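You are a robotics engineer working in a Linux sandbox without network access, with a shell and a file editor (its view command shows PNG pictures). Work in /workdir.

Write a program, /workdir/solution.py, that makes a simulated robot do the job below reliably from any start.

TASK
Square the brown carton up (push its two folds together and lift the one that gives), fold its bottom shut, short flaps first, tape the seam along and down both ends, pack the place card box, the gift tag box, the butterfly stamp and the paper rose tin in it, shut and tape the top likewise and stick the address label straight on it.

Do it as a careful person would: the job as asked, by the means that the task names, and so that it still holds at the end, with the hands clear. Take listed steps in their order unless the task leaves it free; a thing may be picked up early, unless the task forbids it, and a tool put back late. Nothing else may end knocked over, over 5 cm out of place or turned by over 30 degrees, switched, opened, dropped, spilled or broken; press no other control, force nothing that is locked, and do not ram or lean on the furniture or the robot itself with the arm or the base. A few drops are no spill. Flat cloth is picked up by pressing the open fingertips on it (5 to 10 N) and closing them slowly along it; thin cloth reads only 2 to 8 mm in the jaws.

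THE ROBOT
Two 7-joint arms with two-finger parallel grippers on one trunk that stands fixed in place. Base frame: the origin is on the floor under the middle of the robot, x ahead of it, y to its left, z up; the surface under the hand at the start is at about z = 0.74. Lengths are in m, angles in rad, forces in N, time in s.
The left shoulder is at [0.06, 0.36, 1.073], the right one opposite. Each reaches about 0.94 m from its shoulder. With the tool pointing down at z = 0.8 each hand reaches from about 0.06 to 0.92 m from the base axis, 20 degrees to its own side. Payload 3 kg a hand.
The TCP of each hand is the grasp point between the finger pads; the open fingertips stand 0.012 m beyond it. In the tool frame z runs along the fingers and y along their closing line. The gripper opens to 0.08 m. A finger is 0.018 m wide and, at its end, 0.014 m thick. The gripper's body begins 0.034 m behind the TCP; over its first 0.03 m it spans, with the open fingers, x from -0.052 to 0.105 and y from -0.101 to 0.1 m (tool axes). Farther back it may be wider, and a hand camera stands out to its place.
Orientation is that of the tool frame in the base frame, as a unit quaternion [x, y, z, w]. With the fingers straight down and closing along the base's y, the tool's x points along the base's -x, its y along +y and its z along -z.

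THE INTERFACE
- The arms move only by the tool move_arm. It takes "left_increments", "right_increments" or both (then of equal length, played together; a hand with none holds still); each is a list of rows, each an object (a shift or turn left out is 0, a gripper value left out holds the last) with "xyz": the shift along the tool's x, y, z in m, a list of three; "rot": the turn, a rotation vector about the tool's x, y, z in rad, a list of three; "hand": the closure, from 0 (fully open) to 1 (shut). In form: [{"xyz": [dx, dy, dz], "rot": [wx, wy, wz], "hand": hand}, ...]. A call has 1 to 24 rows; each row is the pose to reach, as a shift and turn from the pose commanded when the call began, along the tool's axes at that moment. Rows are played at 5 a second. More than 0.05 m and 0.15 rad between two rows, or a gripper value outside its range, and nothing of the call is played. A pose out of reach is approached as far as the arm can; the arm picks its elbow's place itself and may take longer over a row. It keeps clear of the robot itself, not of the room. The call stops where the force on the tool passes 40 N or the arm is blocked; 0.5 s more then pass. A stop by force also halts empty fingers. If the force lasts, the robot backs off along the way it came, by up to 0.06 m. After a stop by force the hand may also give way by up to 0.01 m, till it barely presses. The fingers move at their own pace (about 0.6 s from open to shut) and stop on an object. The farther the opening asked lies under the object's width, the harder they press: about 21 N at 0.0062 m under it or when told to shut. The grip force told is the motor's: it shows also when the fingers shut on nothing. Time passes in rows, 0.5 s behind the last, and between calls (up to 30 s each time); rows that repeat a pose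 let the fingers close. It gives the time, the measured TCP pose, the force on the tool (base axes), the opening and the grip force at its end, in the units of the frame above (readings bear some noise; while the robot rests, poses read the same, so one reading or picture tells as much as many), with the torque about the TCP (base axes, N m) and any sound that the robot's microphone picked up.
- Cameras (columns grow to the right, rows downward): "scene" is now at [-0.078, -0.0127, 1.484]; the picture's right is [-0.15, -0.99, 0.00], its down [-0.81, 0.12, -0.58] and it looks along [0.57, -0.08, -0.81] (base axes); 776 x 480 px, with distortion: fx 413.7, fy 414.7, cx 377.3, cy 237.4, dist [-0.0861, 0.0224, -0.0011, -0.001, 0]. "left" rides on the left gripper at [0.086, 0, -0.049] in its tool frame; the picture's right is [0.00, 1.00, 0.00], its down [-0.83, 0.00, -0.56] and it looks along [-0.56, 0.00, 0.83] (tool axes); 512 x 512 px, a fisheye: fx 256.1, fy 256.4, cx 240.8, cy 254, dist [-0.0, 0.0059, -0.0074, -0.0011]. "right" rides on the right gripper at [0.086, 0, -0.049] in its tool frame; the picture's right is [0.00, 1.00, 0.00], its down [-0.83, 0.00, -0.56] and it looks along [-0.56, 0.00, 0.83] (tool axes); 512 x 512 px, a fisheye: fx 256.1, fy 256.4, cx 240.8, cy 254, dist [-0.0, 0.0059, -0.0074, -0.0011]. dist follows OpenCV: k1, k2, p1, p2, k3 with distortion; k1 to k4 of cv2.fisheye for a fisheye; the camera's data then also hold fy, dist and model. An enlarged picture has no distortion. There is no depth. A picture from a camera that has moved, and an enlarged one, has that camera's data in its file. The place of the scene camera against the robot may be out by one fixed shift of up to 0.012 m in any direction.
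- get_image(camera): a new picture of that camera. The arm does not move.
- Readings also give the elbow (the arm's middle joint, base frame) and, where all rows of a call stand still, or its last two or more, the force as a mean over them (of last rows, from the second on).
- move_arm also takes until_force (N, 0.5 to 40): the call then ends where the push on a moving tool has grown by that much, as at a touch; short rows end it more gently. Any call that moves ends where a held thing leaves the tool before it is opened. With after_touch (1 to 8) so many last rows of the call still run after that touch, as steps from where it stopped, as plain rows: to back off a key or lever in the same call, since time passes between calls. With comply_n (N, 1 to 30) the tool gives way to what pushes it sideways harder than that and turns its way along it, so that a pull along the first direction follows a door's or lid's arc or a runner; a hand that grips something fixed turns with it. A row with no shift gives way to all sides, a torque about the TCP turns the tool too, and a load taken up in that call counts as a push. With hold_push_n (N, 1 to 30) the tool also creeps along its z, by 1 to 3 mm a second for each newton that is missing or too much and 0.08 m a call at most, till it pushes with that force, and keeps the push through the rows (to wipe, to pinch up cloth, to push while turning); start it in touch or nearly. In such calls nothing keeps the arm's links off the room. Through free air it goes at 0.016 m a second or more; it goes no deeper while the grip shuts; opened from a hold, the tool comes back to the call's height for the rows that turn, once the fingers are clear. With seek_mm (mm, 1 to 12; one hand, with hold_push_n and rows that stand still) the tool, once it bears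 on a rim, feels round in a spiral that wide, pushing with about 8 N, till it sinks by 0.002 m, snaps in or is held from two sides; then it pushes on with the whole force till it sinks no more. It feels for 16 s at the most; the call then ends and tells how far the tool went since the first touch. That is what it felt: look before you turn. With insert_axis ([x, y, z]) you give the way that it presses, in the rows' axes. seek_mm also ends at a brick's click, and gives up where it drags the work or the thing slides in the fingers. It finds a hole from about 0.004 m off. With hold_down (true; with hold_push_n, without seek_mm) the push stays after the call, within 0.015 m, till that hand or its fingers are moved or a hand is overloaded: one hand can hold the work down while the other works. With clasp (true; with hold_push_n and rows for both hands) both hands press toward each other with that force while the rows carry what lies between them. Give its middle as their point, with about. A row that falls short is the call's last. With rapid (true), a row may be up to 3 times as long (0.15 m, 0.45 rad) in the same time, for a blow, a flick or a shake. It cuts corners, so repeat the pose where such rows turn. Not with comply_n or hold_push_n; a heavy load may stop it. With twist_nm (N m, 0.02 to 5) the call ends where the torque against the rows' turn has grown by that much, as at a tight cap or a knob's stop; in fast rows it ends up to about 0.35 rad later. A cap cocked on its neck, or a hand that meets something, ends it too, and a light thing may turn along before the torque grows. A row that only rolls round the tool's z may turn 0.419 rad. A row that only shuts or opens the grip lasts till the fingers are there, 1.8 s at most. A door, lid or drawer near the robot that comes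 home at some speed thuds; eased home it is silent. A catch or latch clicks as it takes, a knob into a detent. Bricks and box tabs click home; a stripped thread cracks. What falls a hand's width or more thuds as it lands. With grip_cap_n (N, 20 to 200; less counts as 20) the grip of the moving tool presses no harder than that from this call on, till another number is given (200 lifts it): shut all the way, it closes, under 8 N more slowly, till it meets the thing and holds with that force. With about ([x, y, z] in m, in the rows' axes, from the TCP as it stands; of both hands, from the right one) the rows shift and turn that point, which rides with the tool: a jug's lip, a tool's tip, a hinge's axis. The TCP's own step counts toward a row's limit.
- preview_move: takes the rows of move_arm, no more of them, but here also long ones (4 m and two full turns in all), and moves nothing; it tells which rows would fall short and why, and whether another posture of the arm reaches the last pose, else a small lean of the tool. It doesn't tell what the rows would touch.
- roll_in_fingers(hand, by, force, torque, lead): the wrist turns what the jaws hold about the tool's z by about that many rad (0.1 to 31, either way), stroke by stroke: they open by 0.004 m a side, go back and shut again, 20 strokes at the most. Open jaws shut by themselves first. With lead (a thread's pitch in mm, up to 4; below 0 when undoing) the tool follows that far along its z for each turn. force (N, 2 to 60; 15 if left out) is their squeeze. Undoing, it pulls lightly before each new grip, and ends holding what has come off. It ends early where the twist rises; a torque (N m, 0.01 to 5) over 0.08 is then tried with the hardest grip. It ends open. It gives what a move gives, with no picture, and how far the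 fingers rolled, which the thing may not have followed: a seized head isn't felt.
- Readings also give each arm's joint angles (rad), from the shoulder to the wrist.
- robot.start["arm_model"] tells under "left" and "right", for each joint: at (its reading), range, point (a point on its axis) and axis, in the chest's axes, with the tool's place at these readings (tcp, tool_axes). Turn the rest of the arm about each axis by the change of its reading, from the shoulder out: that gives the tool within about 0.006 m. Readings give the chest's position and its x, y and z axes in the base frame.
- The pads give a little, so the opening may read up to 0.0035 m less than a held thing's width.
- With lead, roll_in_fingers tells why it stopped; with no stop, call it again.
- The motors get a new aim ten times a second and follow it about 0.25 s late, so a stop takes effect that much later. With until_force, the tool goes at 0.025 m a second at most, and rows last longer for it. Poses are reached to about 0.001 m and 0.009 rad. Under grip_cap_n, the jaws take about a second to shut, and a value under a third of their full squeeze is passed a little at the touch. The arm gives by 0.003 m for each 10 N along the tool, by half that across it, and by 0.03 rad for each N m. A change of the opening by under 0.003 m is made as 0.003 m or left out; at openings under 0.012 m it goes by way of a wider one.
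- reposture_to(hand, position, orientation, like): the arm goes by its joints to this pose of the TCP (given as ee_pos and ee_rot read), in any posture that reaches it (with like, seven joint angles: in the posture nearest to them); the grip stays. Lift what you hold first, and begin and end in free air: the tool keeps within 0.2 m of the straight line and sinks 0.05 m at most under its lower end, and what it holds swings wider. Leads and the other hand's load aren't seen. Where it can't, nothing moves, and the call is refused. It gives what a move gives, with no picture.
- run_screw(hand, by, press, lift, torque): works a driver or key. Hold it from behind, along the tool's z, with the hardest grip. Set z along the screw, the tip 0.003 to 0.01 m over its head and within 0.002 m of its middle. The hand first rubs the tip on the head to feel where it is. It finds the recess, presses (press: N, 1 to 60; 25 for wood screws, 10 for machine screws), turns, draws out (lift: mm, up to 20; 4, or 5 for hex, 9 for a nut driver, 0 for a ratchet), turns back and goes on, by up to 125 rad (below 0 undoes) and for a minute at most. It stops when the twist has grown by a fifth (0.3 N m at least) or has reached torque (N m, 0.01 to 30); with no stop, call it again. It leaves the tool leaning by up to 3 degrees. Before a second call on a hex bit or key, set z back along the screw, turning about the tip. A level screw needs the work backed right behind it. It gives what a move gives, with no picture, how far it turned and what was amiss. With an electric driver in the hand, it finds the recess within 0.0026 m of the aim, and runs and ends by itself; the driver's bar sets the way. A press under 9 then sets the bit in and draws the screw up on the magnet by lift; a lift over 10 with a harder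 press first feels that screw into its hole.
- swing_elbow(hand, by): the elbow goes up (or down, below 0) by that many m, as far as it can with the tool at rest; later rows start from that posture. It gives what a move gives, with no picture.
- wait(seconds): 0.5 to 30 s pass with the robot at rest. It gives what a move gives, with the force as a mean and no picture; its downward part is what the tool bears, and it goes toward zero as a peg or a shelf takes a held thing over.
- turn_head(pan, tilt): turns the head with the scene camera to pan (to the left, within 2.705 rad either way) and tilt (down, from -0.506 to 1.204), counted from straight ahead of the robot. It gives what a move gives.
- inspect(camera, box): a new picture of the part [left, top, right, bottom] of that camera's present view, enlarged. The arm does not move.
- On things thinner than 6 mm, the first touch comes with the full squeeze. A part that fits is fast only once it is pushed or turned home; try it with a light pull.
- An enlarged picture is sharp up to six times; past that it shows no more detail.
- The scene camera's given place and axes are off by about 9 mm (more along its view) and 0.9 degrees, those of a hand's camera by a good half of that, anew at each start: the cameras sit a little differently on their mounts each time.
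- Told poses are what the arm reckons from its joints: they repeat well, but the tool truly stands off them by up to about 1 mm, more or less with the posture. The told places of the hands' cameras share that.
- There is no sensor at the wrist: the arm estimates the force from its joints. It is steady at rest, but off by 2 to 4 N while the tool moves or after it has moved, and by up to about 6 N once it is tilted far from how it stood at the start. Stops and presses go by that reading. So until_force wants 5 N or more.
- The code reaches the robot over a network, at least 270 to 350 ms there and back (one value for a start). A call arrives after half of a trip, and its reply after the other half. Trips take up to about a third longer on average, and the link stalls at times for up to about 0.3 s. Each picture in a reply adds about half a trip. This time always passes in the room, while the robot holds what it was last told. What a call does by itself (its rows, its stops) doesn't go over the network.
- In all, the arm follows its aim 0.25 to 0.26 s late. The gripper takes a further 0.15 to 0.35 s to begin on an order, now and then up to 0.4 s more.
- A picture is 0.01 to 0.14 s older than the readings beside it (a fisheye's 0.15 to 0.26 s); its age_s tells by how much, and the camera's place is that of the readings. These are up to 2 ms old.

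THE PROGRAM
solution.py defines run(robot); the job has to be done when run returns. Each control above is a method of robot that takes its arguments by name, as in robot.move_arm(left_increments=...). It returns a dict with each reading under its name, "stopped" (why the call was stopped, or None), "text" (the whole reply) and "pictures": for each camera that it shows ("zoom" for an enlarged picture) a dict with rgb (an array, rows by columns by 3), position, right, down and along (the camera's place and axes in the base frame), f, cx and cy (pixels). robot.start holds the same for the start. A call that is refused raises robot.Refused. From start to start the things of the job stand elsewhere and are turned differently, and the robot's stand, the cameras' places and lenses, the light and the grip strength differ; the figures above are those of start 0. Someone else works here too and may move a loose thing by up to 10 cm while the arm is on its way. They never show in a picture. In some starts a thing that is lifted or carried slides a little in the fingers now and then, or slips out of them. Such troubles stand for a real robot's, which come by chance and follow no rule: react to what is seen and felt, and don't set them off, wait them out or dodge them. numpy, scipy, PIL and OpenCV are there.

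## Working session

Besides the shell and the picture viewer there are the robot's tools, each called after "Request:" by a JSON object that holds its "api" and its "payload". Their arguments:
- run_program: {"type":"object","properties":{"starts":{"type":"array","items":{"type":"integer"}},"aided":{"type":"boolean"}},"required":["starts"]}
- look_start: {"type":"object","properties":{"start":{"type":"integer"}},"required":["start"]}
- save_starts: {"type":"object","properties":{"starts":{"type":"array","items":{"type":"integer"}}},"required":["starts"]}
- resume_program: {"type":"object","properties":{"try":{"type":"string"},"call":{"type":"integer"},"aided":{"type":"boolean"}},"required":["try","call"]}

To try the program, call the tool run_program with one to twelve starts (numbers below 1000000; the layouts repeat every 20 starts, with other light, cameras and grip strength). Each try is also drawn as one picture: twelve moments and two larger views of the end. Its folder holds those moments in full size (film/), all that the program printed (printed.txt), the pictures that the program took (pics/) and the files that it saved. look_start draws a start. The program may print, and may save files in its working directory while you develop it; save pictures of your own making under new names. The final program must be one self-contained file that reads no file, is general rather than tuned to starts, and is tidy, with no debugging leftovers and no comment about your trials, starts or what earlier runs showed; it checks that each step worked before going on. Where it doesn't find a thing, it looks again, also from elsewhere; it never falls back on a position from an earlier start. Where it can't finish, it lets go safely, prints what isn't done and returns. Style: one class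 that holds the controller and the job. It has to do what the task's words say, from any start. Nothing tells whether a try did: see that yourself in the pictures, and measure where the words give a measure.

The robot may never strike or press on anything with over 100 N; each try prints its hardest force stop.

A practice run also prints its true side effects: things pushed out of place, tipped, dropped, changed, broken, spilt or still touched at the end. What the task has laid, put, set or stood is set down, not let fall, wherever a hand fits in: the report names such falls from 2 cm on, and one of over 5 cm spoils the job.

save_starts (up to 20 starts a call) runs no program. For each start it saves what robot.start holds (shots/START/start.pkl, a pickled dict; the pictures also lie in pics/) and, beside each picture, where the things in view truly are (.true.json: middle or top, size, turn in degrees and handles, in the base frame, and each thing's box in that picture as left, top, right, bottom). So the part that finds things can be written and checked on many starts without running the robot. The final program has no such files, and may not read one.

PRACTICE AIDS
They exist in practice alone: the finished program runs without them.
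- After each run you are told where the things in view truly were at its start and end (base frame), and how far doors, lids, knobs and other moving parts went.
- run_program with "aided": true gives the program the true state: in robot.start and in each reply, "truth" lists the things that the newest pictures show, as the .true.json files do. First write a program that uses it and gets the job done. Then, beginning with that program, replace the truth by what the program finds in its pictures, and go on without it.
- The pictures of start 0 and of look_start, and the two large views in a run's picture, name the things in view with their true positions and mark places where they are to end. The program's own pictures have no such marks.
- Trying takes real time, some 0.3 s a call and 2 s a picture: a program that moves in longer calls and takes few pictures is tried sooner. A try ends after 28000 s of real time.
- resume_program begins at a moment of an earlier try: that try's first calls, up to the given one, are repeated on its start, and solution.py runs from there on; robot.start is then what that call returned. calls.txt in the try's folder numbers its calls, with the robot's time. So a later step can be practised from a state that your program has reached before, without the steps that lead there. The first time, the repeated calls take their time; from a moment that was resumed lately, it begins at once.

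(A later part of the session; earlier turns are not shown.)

```bash
cd /workdir; ls; ls src dev tools; cat src/00_head.py
```

```text
dev
pics
runs
shots
solution.py
src
start0
tools
dev:
base.py
e1.py
e10.py
e11.py
e12.py
e13.py
e14.py
e15.py
e16.py
e17.py
e18.py
e19.py
e2.py
e20.py
e21.py
e22.py
e23.py
e24.py
e25.py
e26.py
e27.py
e28.py
e3.py
e30.py
e31.py
e32.py
e4.py
e5.py
e6.py
e7.py
e8.py
e9.py
gun.py
via.py

src:
00_head.py
20_see.py

tools:
aik.py
kin.py
last.sh
lay.py
mont.py
out.sh
p1.py
p2.py
p3.py
p4.py
v1.py
v2.py
v3.py
v4.py
vis.py
"""Squares up, tapes, packs and labels a carton with two arms.

Lengths are in m and angles in degrees (joint angles in rad). A hand's pose is (position, Rotation);
a thing's place is (x, y, z, yaw), with z the level that it stands on.
"""
import cv2
import numpy as np
from scipy.ndimage import map_coordinates
from scipy.spatial.transform import Rotation

X, Y, Z = np.eye(3)
SIDE = {'left': 1, 'right': -1}
TABLE = 0.74


def unit(v):
    return np.asarray(v, float) / np.linalg.norm(v)


def heading(yaw):
    return np.array([np.cos(np.radians(yaw)), np.sin(np.radians(yaw)), 0.0])


def turn(axis, angle):
    return Rotation.from_rotvec(unit(axis) * np.radians(angle))


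def frame(z, x):
    """The tool frame with its fingers along z and its camera toward x."""
    z = unit(z)
    x = unit(x - z * (x @ z))
    return Rotation.from_matrix(np.c_[x, np.cross(z, x), z])


def edge(start, end, z, drop=0.0, count=8):
    """Outline rows (point, outward normal, height of the face below) of an edge with the thing on its left."""
    (x0, y0), (x1, y1) = start, end
    normal = unit([y1 - y0, x0 - x1, 0])
    return np.array([[x0 + (x1 - x0) * t, y0 + (y1 - y0) * t, z, *normal, drop]
                     for t in (np.arange(count) + 1) / (count + 1)])


def block(x0, x1, y0, y1, z, drop=0.0, count=8):
    corners = [(x0, y0), (x1, y0), (x1, y1), (x0, y1)]
    return np.vstack([edge(corners[i - 1], corners[i], z, drop, count) for i in range(4)])


def disc(x, y, radius, z, drop=0.0, count=24):
    normals = [heading(360 * k / count) for k in range(count)]
    return np.array([[x + radius * n[0], y + radius * n[1], z, *n, drop] for n in normals])


def leaning(outline, angle):
    """An outline drawn on a sheet that rises along x at that angle."""
    rise = turn(Y, -angle)
    return np.c_[rise.apply(outline[:, :3]), rise.apply(outline[:, 3:6]), outline[:, 6]]


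# What is looked for: its colour and its outline in its own frame.
LOOKS = {
    'flat carton': ('brown', np.vstack([
        edge((-0.26, -0.127), (0.11, -0.127), 0.011, 0.011, 14), edge((0.11, 0.127), (-0.26, 0.127), 0.011, 0.011, 14),
        edge((0.111, -0.05), (0.111, 0.05), 0.008, 0.008, 10), edge((-0.261, 0.05), (-0.261, -0.05), 0.012, 0.008, 10)])),
    'gun': ('red', np.vstack([
        disc(0.1335, 0.026, 0.035, 0.054), edge((-0.055, -0.011), (0.07, -0.011), 0.04, 0.022),
        edge((0.07, 0.011), (-0.055, 0.011), 0.04, 0.022)])),
    'label': ('light', np.vstack([
        edge((-0.025, -0.038), (0.057, -0.038), 0.075), edge((0.057, -0.038), (0.057, 0.038), 0.075),
        edge((0.057, 0.038), (-0.025, 0.038), 0.075)])),
    'feeder': ('dark', block(-0.033, 0.085, -0.06, 0.06, 0.075, 0.075)),
    'board': ('dark', block(-0.095, 0.095, -0.13, 0.13, 0.006, 0.006)),
    'table edge': ('light', edge((0, 0.4), (0, -0.4), 0, count=40)),
    'leaflet': ('brown', leaning(np.vstack([
        disc(0.049, 0.104, 0.04, 0, count=12), block(0.006, 0.079, -0.146, -0.049, 0, count=3)]
        + [disc(0.138, y, 0.036, 0, count=10) for y in (0.15, 0.05, -0.05)]), 67)),
    'place card box': ('purple', block(-0.05, 0.05, -0.0275, 0.0275, 0.032, 0.032)),
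    'gift tag box': ('green', block(-0.0425, 0.0425, -0.025, 0.025, 0.028, 0.028)),
    'butterfly stamp': ('brown', block(-0.025, 0.025, -0.025, 0.025, 0.026, 0.022)),
    'paper rose tin': ('pink', disc(0, 0, 0.026, 0.032, 0.032)),
}
# Hue (degrees from red toward yellow) and the saturation from which a pixel counts fully.
HUES = {'brown': (31, 0.35), 'red': (0, 0.45), 'purple': (-94, 0.13), 'green': (90, 0.16), 'pink': (-24, 0.25)}
```

```bash
cd /workdir; cat src/20_see.py; cat dev/base.py; cat dev/gun.py
```

```text
    # ------------------------------------------------------------------ seeing

    @staticmethod
    def project(picture, points):
        """Columns and rows at which points of the base frame show."""
        rays = points - picture['position']
        x, y, z = (rays @ picture[axis] for axis in ('right', 'down', 'along'))
        k = picture.get('dist')
        if picture.get('model') == 'fisheye':
            r = np.hypot(x, y) + 1e-9
            t = np.arctan2(r, z)
            t2 = t * t
            gain = t * (1 + t2 * (k[0] + t2 * (k[1] + t2 * (k[2] + t2 * k[3])))) / r
            x, y = x * gain, y * gain
        else:
            x, y = x / np.maximum(z, 1e-3), y / np.maximum(z, 1e-3)
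            if k is not None:
                r2 = np.minimum(x * x + y * y, 2.0)
                gain = 1 + r2 * (k[0] + r2 * (k[1] + r2 * k[4]))
                x, y = (x * gain + 2 * k[2] * x * y + k[3] * (r2 + 2 * x * x),
                        y * gain + k[2] * (r2 + 2 * y * y) + 2 * k[3] * x * y)
        return picture['cx'] + picture['f'] * x, picture['cy'] + picture.get('fy', picture['f']) * y

    def sample(self, picture, image, points):
        columns, rows = self.project(picture, points)
        return map_coordinates(image, [rows, columns], order=1, mode='nearest')

    def white_of(self, picture):
        """The colour that the table has in this picture."""
        grid = np.array([[x, y, TABLE] for x in np.arange(0.35, 0.85, 0.01) for y in np.arange(-0.7, 0.7, 0.01)])
        columns, rows = np.round(self.project(picture, grid)).astype(int)
        height, width = picture['rgb'].shape[:2]
        seen = (columns >= 0) & (columns < width) & (rows >= 0) & (rows < height)
        pixels = picture['rgb'][rows[seen], columns[seen]].astype(np.float32)
        pixels = pixels[(pixels.max(1) < 252) & (pixels.min(1) > 0.72 * pixels.max(1))]
        return np.median(pixels[pixels.sum(1) >= np.median(pixels.sum(1))], axis=0)

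    @staticmethod
    def layer(picture, colour):
        """An image that rises by about 1 across the border of a patch of that colour."""
        rgb = cv2.GaussianBlur(picture['rgb'].astype(np.float32), (0, 0), 0.7) / picture['white']
        value = rgb.mean(2)
        if colour in ('light', 'dark'):
            light = np.log(value + 0.25) / 0.6
            return light if colour == 'light' else -light
        hue, saturation = HUES[colour]
        red, green, blue = np.moveaxis(rgb, 2, 0)
        chroma = (red - (green + blue) / 2 + 0.866j * (green - blue)) * np.exp(-1j * np.radians(hue)) / (value + 0.1)
        return np.clip((chroma.real - 1.6 * np.abs(chroma.imag)) / saturation, 0, 1)

    def fit(self, picture, look, place, span, step=0.008):
        """Moves an outline within span of a place, in ever finer steps, to where it borders its colour best.

        Returns that place and the share of the outline that the picture bears out."""
        colour, outline = look
        image = self.layer(picture, colour)
        place, span = np.array(place, float), np.array(span, float)
        radius = np.hypot(outline[:, 0], outline[:, 1]).max()
        pixel = np.linalg.norm(place[:3] + outline[:, :3].mean(0) - picture['position']) / picture['f']

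        def scores(places, depth):
            spin = np.exp(1j * np.radians(places[:, 3:]))
            points = (outline[:, 0] + 1j * outline[:, 1]) * spin + places[:, :1] + 1j * places[:, 1:2]
            normals = (outline[:, 3] + 1j * outline[:, 4]) * spin
            facing = ((complex(*picture['position'][:2]) - points) / normals).real > 0
            points = np.dstack([points.real, points.imag, outline[:, 2] - facing * outline[:, 6] + places[:, 2:3]])
            normals = depth * np.dstack([normals.real, normals.imag, outline[:, 5] + 0 * normals.real])
            rise = self.sample(picture, image, points - normals) - self.sample(picture, image, points + normals)
            return np.clip(rise, -1, 1).mean(1)

        while step > 0.0002:
            steps = np.array([step, step, step, np.degrees(step / radius)])
            axes = [np.arange(-n, n + 1) * s for n, s in zip(np.ceil(span / steps - 1e-6), steps)]
            places = place + np.stack(np.meshgrid(*axes), -1).reshape(-1, 4)
            batches = np.array_split(places, len(places) // 4000 + 1)
            place = places[np.argmax(np.concatenate([scores(batch, max(0.8 * step, pixel)) for batch in batches]))]
            span, step = np.where(span > 0, 1.5 * steps, 0), step / 2
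        return place, scores(place[None], max(0.003, 2 * pixel))[0]

import numpy as np, json, pickle, cv2
from scipy.spatial.transform import Rotation as Rot, Slerp
np.set_printoptions(precision=4, suppress=True, linewidth=200)
X,Y,Z=np.eye(3)
def unit(v):
    v=np.asarray(v,float); return v/np.linalg.norm(v)
def frame(z,x=None,y=None):
    z=unit(z)
    if x is not None:
        x=np.asarray(x,float); x=unit(x-z*(x@z)); y=np.cross(z,x)
    else:
        y=np.asarray(y,float); y=unit(y-z*(y@z)); x=np.cross(y,z)
    return Rot.from_matrix(np.c_[x,y,z])
def turn(axis,deg): return Rot.from_rotvec(unit(axis)*np.radians(deg))
DOWN=Rot.from_quat([0,1,0,0])
class Halt(Exception): pass
def run(robot):
    try: main(robot)
    except Halt: print('HALT')
class Base:
    def __init__(s,robot):
        s.robot=robot; s.r=robot.start; s.cmd={}; s.T={}
        for h in ('left','right'): s.cmd[h]=s.pose(h)
        s.note(robot.start)
    def note(s,r):
        s.r={**s.r,**r}
        for t in r.get('truth') or []: s.T[t['name']]=t
        return r
    def pose(s,h): return np.array(s.r[h+'_ee_pos']),Rot.from_quat(s.r[h+'_ee_rot'])
    def force(s,h): return np.array(s.r[h+'_force'])
    def sync(s,*hs):
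        for h in hs or ('left','right'): s.cmd[h]=s.pose(h)
    def path(s,left=None,right=None,step=0.045,rstep=0.14,hand=None,settle=0,**kw):
        """left/right: lists of (p,R) waypoints, equal length when both are given"""
        W={h:w for h,w in (('left',left),('right',right)) if w is not None}
        rows={h:[] for h in W}; cur={h:s.cmd[h] for h in W}
        for i in range(len(next(iter(W.values())))):
            n=1
            for h in W:
                p,R=W[h][i]; n=max(n,int(np.ceil(np.linalg.norm(np.array(p)-cur[h][0])/step-1e-6)),int(np.ceil((cur[h][1].inv()*R).magnitude()/rstep-1e-6)))
            for h in W:
                p,R=W[h][i]; p=np.array(p,float); p0,R0=cur[h]; rv=(R0.inv()*R).as_rotvec()
                rows[h]+=[(p0+(p-p0)*k/n,R0*Rot.from_rotvec(rv*k/n)) for k in range(1,n+1)]
                cur[h]=(p,R)
        for h in W: rows[h]+=[rows[h][-1]]*settle
        N=len(next(iter(rows.values())))
        for a in range(0,N,24):
            args={}
            for h in W:
                p0,R0=s.cmd[h]; L=[]
                for p,R in rows[h][a:a+24]:
                    d={'xyz':[float(v) for v in R0.inv().apply(p-p0)],'rot':[float(v) for v in (R0.inv()*R).as_rotvec()]}
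                    if hand is not None:
                        g=hand.get(h) if isinstance(hand,dict) else hand
                        if g is not None: d['hand']=float(g)
                    L.append(d)
                args[h+'_increments']=L
            s.note(s.robot.move_arm(**args,**kw))
            for h in W: s.cmd[h]=rows[h][a:a+24][-1]
            head=s.r['text'].split('time_s')[0].strip()
            if head and not s.r['stopped']: print('   >>',head[:400])
            if s.r['stopped'] or 'hold_push_n' in kw or 'comply_n' in kw:
                s.sync(*W)
                if s.r['stopped']:
                    print('   STOP',s.r['stopped'][:120])
                    if 'until_force' not in kw: s.show(); s.carton(); s.snap(); raise Halt()
                    return False
            for h in W:
                p,R=s.pose(h); e=np.linalg.norm(p-s.cmd[h][0]); a_=(R.inv()*s.cmd[h][1]).magnitude()
                if e>0.012 or a_>0.08:
                    print('   OFF',h,round(e,4),round(a_,3),s.r[h+'_joint angles']); s.sync(h); s.snap(); raise Halt()
        return True
    def post(s,h,P,like):
        try: s.note(s.robot.reposture_to(hand=h,position=[float(v) for v in P[0]],orientation=[float(v) for v in P[1].as_quat()],like=[float(v) for v in like]))
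        except s.robot.Refused as e: print('   REFUSED',e); return False
        s.sync(h); return True
    def go(s,h,p=None,R=None,**kw):
        return s.path(**{h:[(s.cmd[h][0] if p is None else p,s.cmd[h][1] if R is None else R)]},**kw)
    def by(s,h,d,**kw): return s.go(h,s.cmd[h][0]+np.array(d),**kw)
    def grip(s,h,v,**kw): return s.go(h,hand=v,**kw)
    def show(s,tag='',hs=('left','right')):
        for h in hs:
            print(tag,h[0],'t',s.r['time_s'],'p',np.array(s.r[h+'_ee_pos']),'e',np.round((s.pose(h)[0]-s.cmd[h][0])*1e3,1),'F',s.r[h+'_force'],'gap',s.r[h+'_finger_gap'],'q',np.round(s.r[h+'_joint angles'],2))
    def snap(s,cam='scene'):
        return s.note(s.robot.get_image(camera=cam))['pictures'][cam]
    def zoom(s,cam,box):
        return s.note(s.robot.inspect(camera=cam,box=[int(b) for b in box]))['pictures']['zoom']
    def cam_pose(s,eye,at,up):
        """tool pose that puts the hand camera at eye, looking at at; picture's down is along up"""
        a=unit(np.array(at)-np.array(eye)); d=np.array(up,float); d=unit(d-a*(d@a)); r=np.cross(d,a)
        C=np.c_[[0,1,0],[-0.8266,0,-0.5628],[-0.5628,0,0.8266]]
        R=Rot.from_matrix(np.c_[r,d,a]@C.T)
        return np.array(eye)-R.apply([0.0865,0,-0.0485]),R
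    def carton(s,tag=''):
        out=[]
        for t in s.r.get('truth') or []:
            if t['name']=='brown carton': out.append(f"C {t['centre']} yaw {t['yaw']} tilt {t['tilt']}")
            elif t['name'].startswith('brown carton') and 'now' in t: out.append(''.join(w[0] for w in t['name'].split()[2:])+' %g'%t['now'])
        print(tag,'t',s.r['time_s'],' | '.join(sorted(out)))
E=np.array([0.0088,0,0.0123]); F=np.array([0,0,0.0123]); EB=np.array([-0.0088,0,0.0123])
AG=0.0604; CG=0.0088; BETA=34.2
def dirn(az): return np.array([np.cos(np.radians(az)),np.sin(np.radians(az)),0])
def tool(h,a,b,beta=BETA,ag=AG,cg=CG):
    B=np.radians(beta); c=np.cross(a,b); return h+ag*a+cg*c, frame(a*np.sin(B)-c*np.cos(B),x=(a*np.cos(B)+c*np.sin(B)))
def gunpose(p,m,lean,beta=BETA):
    t=np.radians(lean); a=-Z*np.cos(t)-m*np.sin(t); b=-m*np.cos(t)+Z*np.sin(t)
    return tool(p-0.2357*a+0.0314*b,a,b,beta)
def extra(s):
    return ' '.join(l for l in s.r['text'].split('\n') if ':' not in l or l.split(':')[0] not in s.r and not l.startswith(('force stops','head','chest')))[:300]
def gun(s,tag):
    for t in s.r['truth']:
        if 'tape' in t['name']:
            p,R=s.pose('right'); h=np.array(t['handles'][0]); g=np.array(t['centre']); d=R.inv().apply(g-h)
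            print(tag,'gun',t.get('centre'),t.get('yaw'),t.get('tilt'),'handle in tool',np.round(R.inv().apply(h-p),4),'beta',round(np.degrees(np.arctan2(d[2],d[0])),1),'side',round(d[1],4))
```

```bash
cd /workdir; for n in 8 9 13 14 15; do echo "#### e$n"; cat dev/e$n.py; done
```

```text
#### e8
def square(s):
    c=s.T['brown carton']; a=np.radians(c['yaw']); u=-np.array([np.cos(a),np.sin(a),0]); v=np.cross(u,Z)
    O=np.array(c['centre']); O[2]=0.743
    E=np.array([0.0088,0,0.0123]); F=np.array([0,0,0.0123])
    def L(y,z,t=8,e=E):
        Rl=turn(v,-t)*frame(-Z,x=-u); return (O+u*y+Z*z-Rl.apply(e),Rl)
    def R(y,z,t=8,e=E):
        Rr=turn(v,t)*frame(-Z,x=u); return (O+u*y+Z*z-Rr.apply(e),Rr)
    def rep(tag): print(tag,'L',s.force('left'),'R',s.force('right'),'eR',np.round((s.pose('right')[0]-s.cmd['right'][0])*1e3,1),end=''); s.carton()
    s.path(left=[(O+u*0.23+Z*0.26,L(0,0)[1]),L(0.12,0.06)],right=[(O-u*0.37+Z*0.3,DOWN),R(-0.268,0.16)],hand={'left':0.4,'right':0.4})
    s.path(left=[L(0.118,0)],right=[R(-0.268,0.0055)],step=0.02)
    s.snap()
    def arc(a,d=0,t=8,out=0,sh=0,dz=0):
        A=np.radians(a); return R(-0.11-(0.15+out)*np.cos(A)+d+sh,(0.15+out)*np.sin(A)+dz,t)
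    def lf(psi,t,sh=0,out=0,dz=0):
        A=np.radians(psi); return L(-0.11+sh+(0.22+out)*np.cos(A),(0.22+out)*np.sin(A)+dz,t)
    s.path(left=[L(0.10,0)],right=[R(-0.25,0.0055)],step=0.005); rep('push')
    s.path(left=[L(0.11-d,0) for d in (0.01,0.007,0.004,0.002)],right=[arc(a,d) for a,d in ((6,0.01),(12,0.007),(20,0.004),(30,0.002))],step=0.005); rep(30)
    for A,psi,tl,tr,sh in ((40,3,30,20,-0.01),(52,6,48,19,-0.025),(65,8,58,12,-0.04),(78,9,63,6,-0.05),(92,9,65,0,-0.05)):
        s.path(left=[lf(psi,tl,sh,-0.001)],right=[arc(A,0,tr,-0.002,sh)],step=0.01); rep(A)
    s.snap()
    p,Rl=s.cmd['left']
    s.path(left=[(p+u*0.02+Z*0.002,Rl)],step=0.003); rep('left off')
    s.path(left=[(p+u*0.04+Z*0.04,Rl),(p+u*0.15+Z*0.2,Rl)]); rep('left off')
    for a in (105,120,135,145):
        s.path(right=[arc(a-7,0,-3,-0.002,sh),arc(a,0,-3,-0.002,sh)],step=0.01); rep(a)
    s.snap()
    for a in (130,115,100,85):
        s.path(right=[arc(a+7,0,0,0.000,sh),arc(a,0,0,0.001+(130-a)*1e-4,sh)],step=0.01); rep(a)
    s.by('right',[0,0,0.02],step=0.005)
    s.by('right',[0,-0.05,0.1])
    s.note(robot_.wait(seconds=5)); rep('wait')
    s.snap()
def run(robot):
    global robot_; robot_=robot
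    s=Base(robot); square(s)
#### e9
E=np.array([0.0088,0,0.0123]); F=np.array([0,0,0.0123])
def run(robot):
    s=Base(robot)
    def rep(tag): print(tag,'L',s.force('left'),'R',s.force('right'),end=''); s.carton()
    u=Y; v=X; C=np.array([0.508,0.012,0.818]); off=np.array([0,0,0.042]); t=86
    def H(side,C,a,d,roll=None):
        R=turn(u,a-45 if roll is None else roll)*turn(v,-side*t)*frame(-Z,x=-side*u)
        return (C+turn(u,a).apply(off)+side*u*(0.113+d)-R.apply(E),R)
    def both(C,a,d,roll=None): return dict(left=[H(1,C,a,d,roll)],right=[H(-1,C,a,d,roll)])
    s.path(**both(C+Z*0.13,0,0.04,0),hand=0.5); s.snap()
    s.path(**both(C+Z*0.03,0,0.025)); s.show()
    s.path(**both(C,0,0.008),step=0.02)
    s.path(**both(C,0,-0.003),step=0.003); rep('clasp')
    Ls=[];Rs=[]
    for a in range(0,91,6):
        A=np.radians(a); c=C*[1,1,0]+Z*(0.74+0.127*np.sin(A)+0.078*np.cos(A)+0.012)+u*0.04*a/90
        Ls.append(H(1,c,a,-0.003)); Rs.append(H(-1,c,a,-0.003))
    s.path(left=Ls,right=Rs); rep('turned'); s.show()
    C=C*[1,1,0]+Z*0.867+u*0.04
    s.path(**both(C,90,-0.003),step=0.004); rep('down'); s.snap()
    s.path(**both(C,90,0.02),step=0.006); rep('open')
    s.path(**both(C+Z*0.2,90,0.08,0)); s.snap(); rep('clear')
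    for t in s.r['truth']:
        if 'carton' in t['name']: print(t['name'],t.get('centre'),t.get('pivot'))
#### e13
def main(robot):
    s=Base(robot)
    def rep(tag): print(tag,'L',s.force('left'),'R',s.force('right'),end=''); s.carton()
    u=Y; v=X; C=np.array([0.508,0.053,0.913])
    def H(side,a,r,t,d=0):
        A=np.radians(a); R=turn(v,-side*t)*DOWN
        n=side*u*np.cos(A)+Z*np.sin(A); w=-side*u*np.sin(A)+Z*np.cos(A)
        edges=[np.array([0,-side*y,0.0123]) for y in (0.04,0.054)]
        e=min(edges,key=lambda e:R.apply(e)@n); mid=np.mean(edges,0)
        return (C+side*u*0.11+w*r+n*(0.003+d+R.apply(mid-e)@n)-R.apply(mid),R)
    def both(*a): return dict(left=[H(1,*a)],right=[H(-1,*a)])
    s.path(**both(0,0.15,30,0.04),hand=0); s.snap(); s.show()
    s.path(**both(0,0.055,30,0.008)); rep('start')
    for a in (10,30,45,60,75,90,100,110,120,128,135,140):
        s.path(**both(a,0.055-0.017*min(a,120)/120,30),step=0.006); rep(a)
    s.snap(); s.show()
    for a in (120,100,85,70):
        s.path(**both(a,0.038,30),step=0.006); rep(a)
    s.path(**both(0,0.15,30,0.04)); s.snap(); rep('off')
#### e14
E=np.array([0.0088,0,0.0123]); F=np.array([0,0,0.0123]); EB=np.array([-0.0088,0,0.0123])
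def main(robot):
    s=Base(robot)
    def rep(tag): print(tag,'L',s.force('left'),'R',s.force('right'),end=''); s.carton()
    u=Y; v=X; C=np.array([0.508,0.053,0.913])
    def Hl(side,dv,dz,t):
        R=turn(u,side*t)*DOWN
        return (C+side*v*(0.076+dv)+Z*(dz+0.004)-R.apply(F),R)
    def bl(dv,dz,t): return dict(left=[Hl(1,dv,dz,t)],right=[Hl(-1,dv,dz,t)])
    s.path(left=[(np.array([0.6,0.25,1.1]),DOWN)],right=[(np.array([0.45,-0.2,1.1]),DOWN)],hand=0.6)
    s.path(**bl(0.04,0.13,30)); s.snap()
    s.path(**bl(0.016,0.055,30)); rep('start')
    for a in (5,10,14,18,22):
        A=np.radians(a); r=0.055-0.015*a/90; d=0.003+0.0088*abs(np.cos(A+np.radians(30)))
        s.path(**bl(-r*np.sin(A)+d*np.cos(A),r*np.cos(A)+d*np.sin(A),30),step=0.005); rep(a)
        if abs(s.force('left')[0])>20: break
    s.path(**bl(0.016,0.055,30)); rep('back')
    s.path(**bl(0.04,0.13,30))
    s.path(left=[(np.array([0.6,0.25,1.1]),DOWN)],right=[(np.array([0.45,-0.2,1.1]),DOWN)],hand=0)
    def H(side,a,r,t,d=0):
        A=np.radians(a); R=turn(v,-side*t)*DOWN
        n=side*u*np.cos(A)+Z*np.sin(A); w=-side*u*np.sin(A)+Z*np.cos(A)
        edges=[np.array([0,-side*y,0.0123]) for y in (0.04,0.054)]
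        e=min(edges,key=lambda e:R.apply(e)@n); mid=np.mean(edges,0)
        return (C+side*u*0.11+w*r+n*(0.003+d+R.apply(mid-e)@n)-R.apply(mid),R)
    def both(*a): return dict(left=[H(1,*a)],right=[H(-1,*a)])
    s.path(**both(0,0.15,30,0.04),hand=0); s.path(**both(65,0.04,30))
    for a in (90,110,125,140,145,150,155,160,165,170):
        s.path(**both(a,0.038,min(30,165-a)),step=0.006); rep(a)
        if abs(s.force('left')[1])>20: break
    s.snap(); s.show()
    for a in (140,120,100,85,70):
        s.path(**both(a,0.038,min(30,165-a)),step=0.006); rep(a)
    s.path(**both(0,0.15,30,0.04)); s.snap(); rep('off')
#### e15
E=np.array([0.0088,0,0.0123]); F=np.array([0,0,0.0123]); EB=np.array([-0.0088,0,0.0123])
def main(robot):
    s=Base(robot)
    def rep(tag): print(tag,'L',s.force('left'),'R',s.force('right'),end=''); s.carton()
    u=Y; v=X; C=np.array([0.508,0.052,0.913])
    def Hl(side,dv,dz,t):
        R=turn(u,side*t)*DOWN
        return (C+side*v*(0.076+dv)+Z*(dz+0.004)-R.apply(F),R)
    def bl(dv,dz,t): return dict(left=[Hl(1,dv,dz,t)],right=[Hl(-1,dv,dz,t)])
    s.path(left=[(np.array([0.6,0.25,1.1]),DOWN)],right=[(np.array([0.45,-0.2,1.1]),DOWN)],hand=0.6)
    s.path(**bl(0.04,0.13,30)); s.snap()
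    s.path(**bl(0.016,0.055,30)); rep('start')
    for a in (10,20,30,45,60,75,85,92,97):
        A=np.radians(a); r=0.055-0.018*a/90; d=0.003+0.0088*abs(np.cos(A+np.radians(30)))
        s.path(**bl(-r*np.sin(A)+d*np.cos(A),r*np.cos(A)+d*np.sin(A),30),step=0.005); rep(a)
        if abs(s.force('left')[0])>20: break
    s.snap(); s.show()
    s.path(**bl(-0.025,0.05,30),step=0.01); rep('up')
    s.path(**bl(0.04,0.15,30)); s.snap(); rep('off')
    s.path(left=[(np.array([0.55,0.2,1.1]),DOWN)],right=[(np.array([0.45,-0.25,1.1]),DOWN)],hand=0.6)
    s.snap(); rep('off')
```

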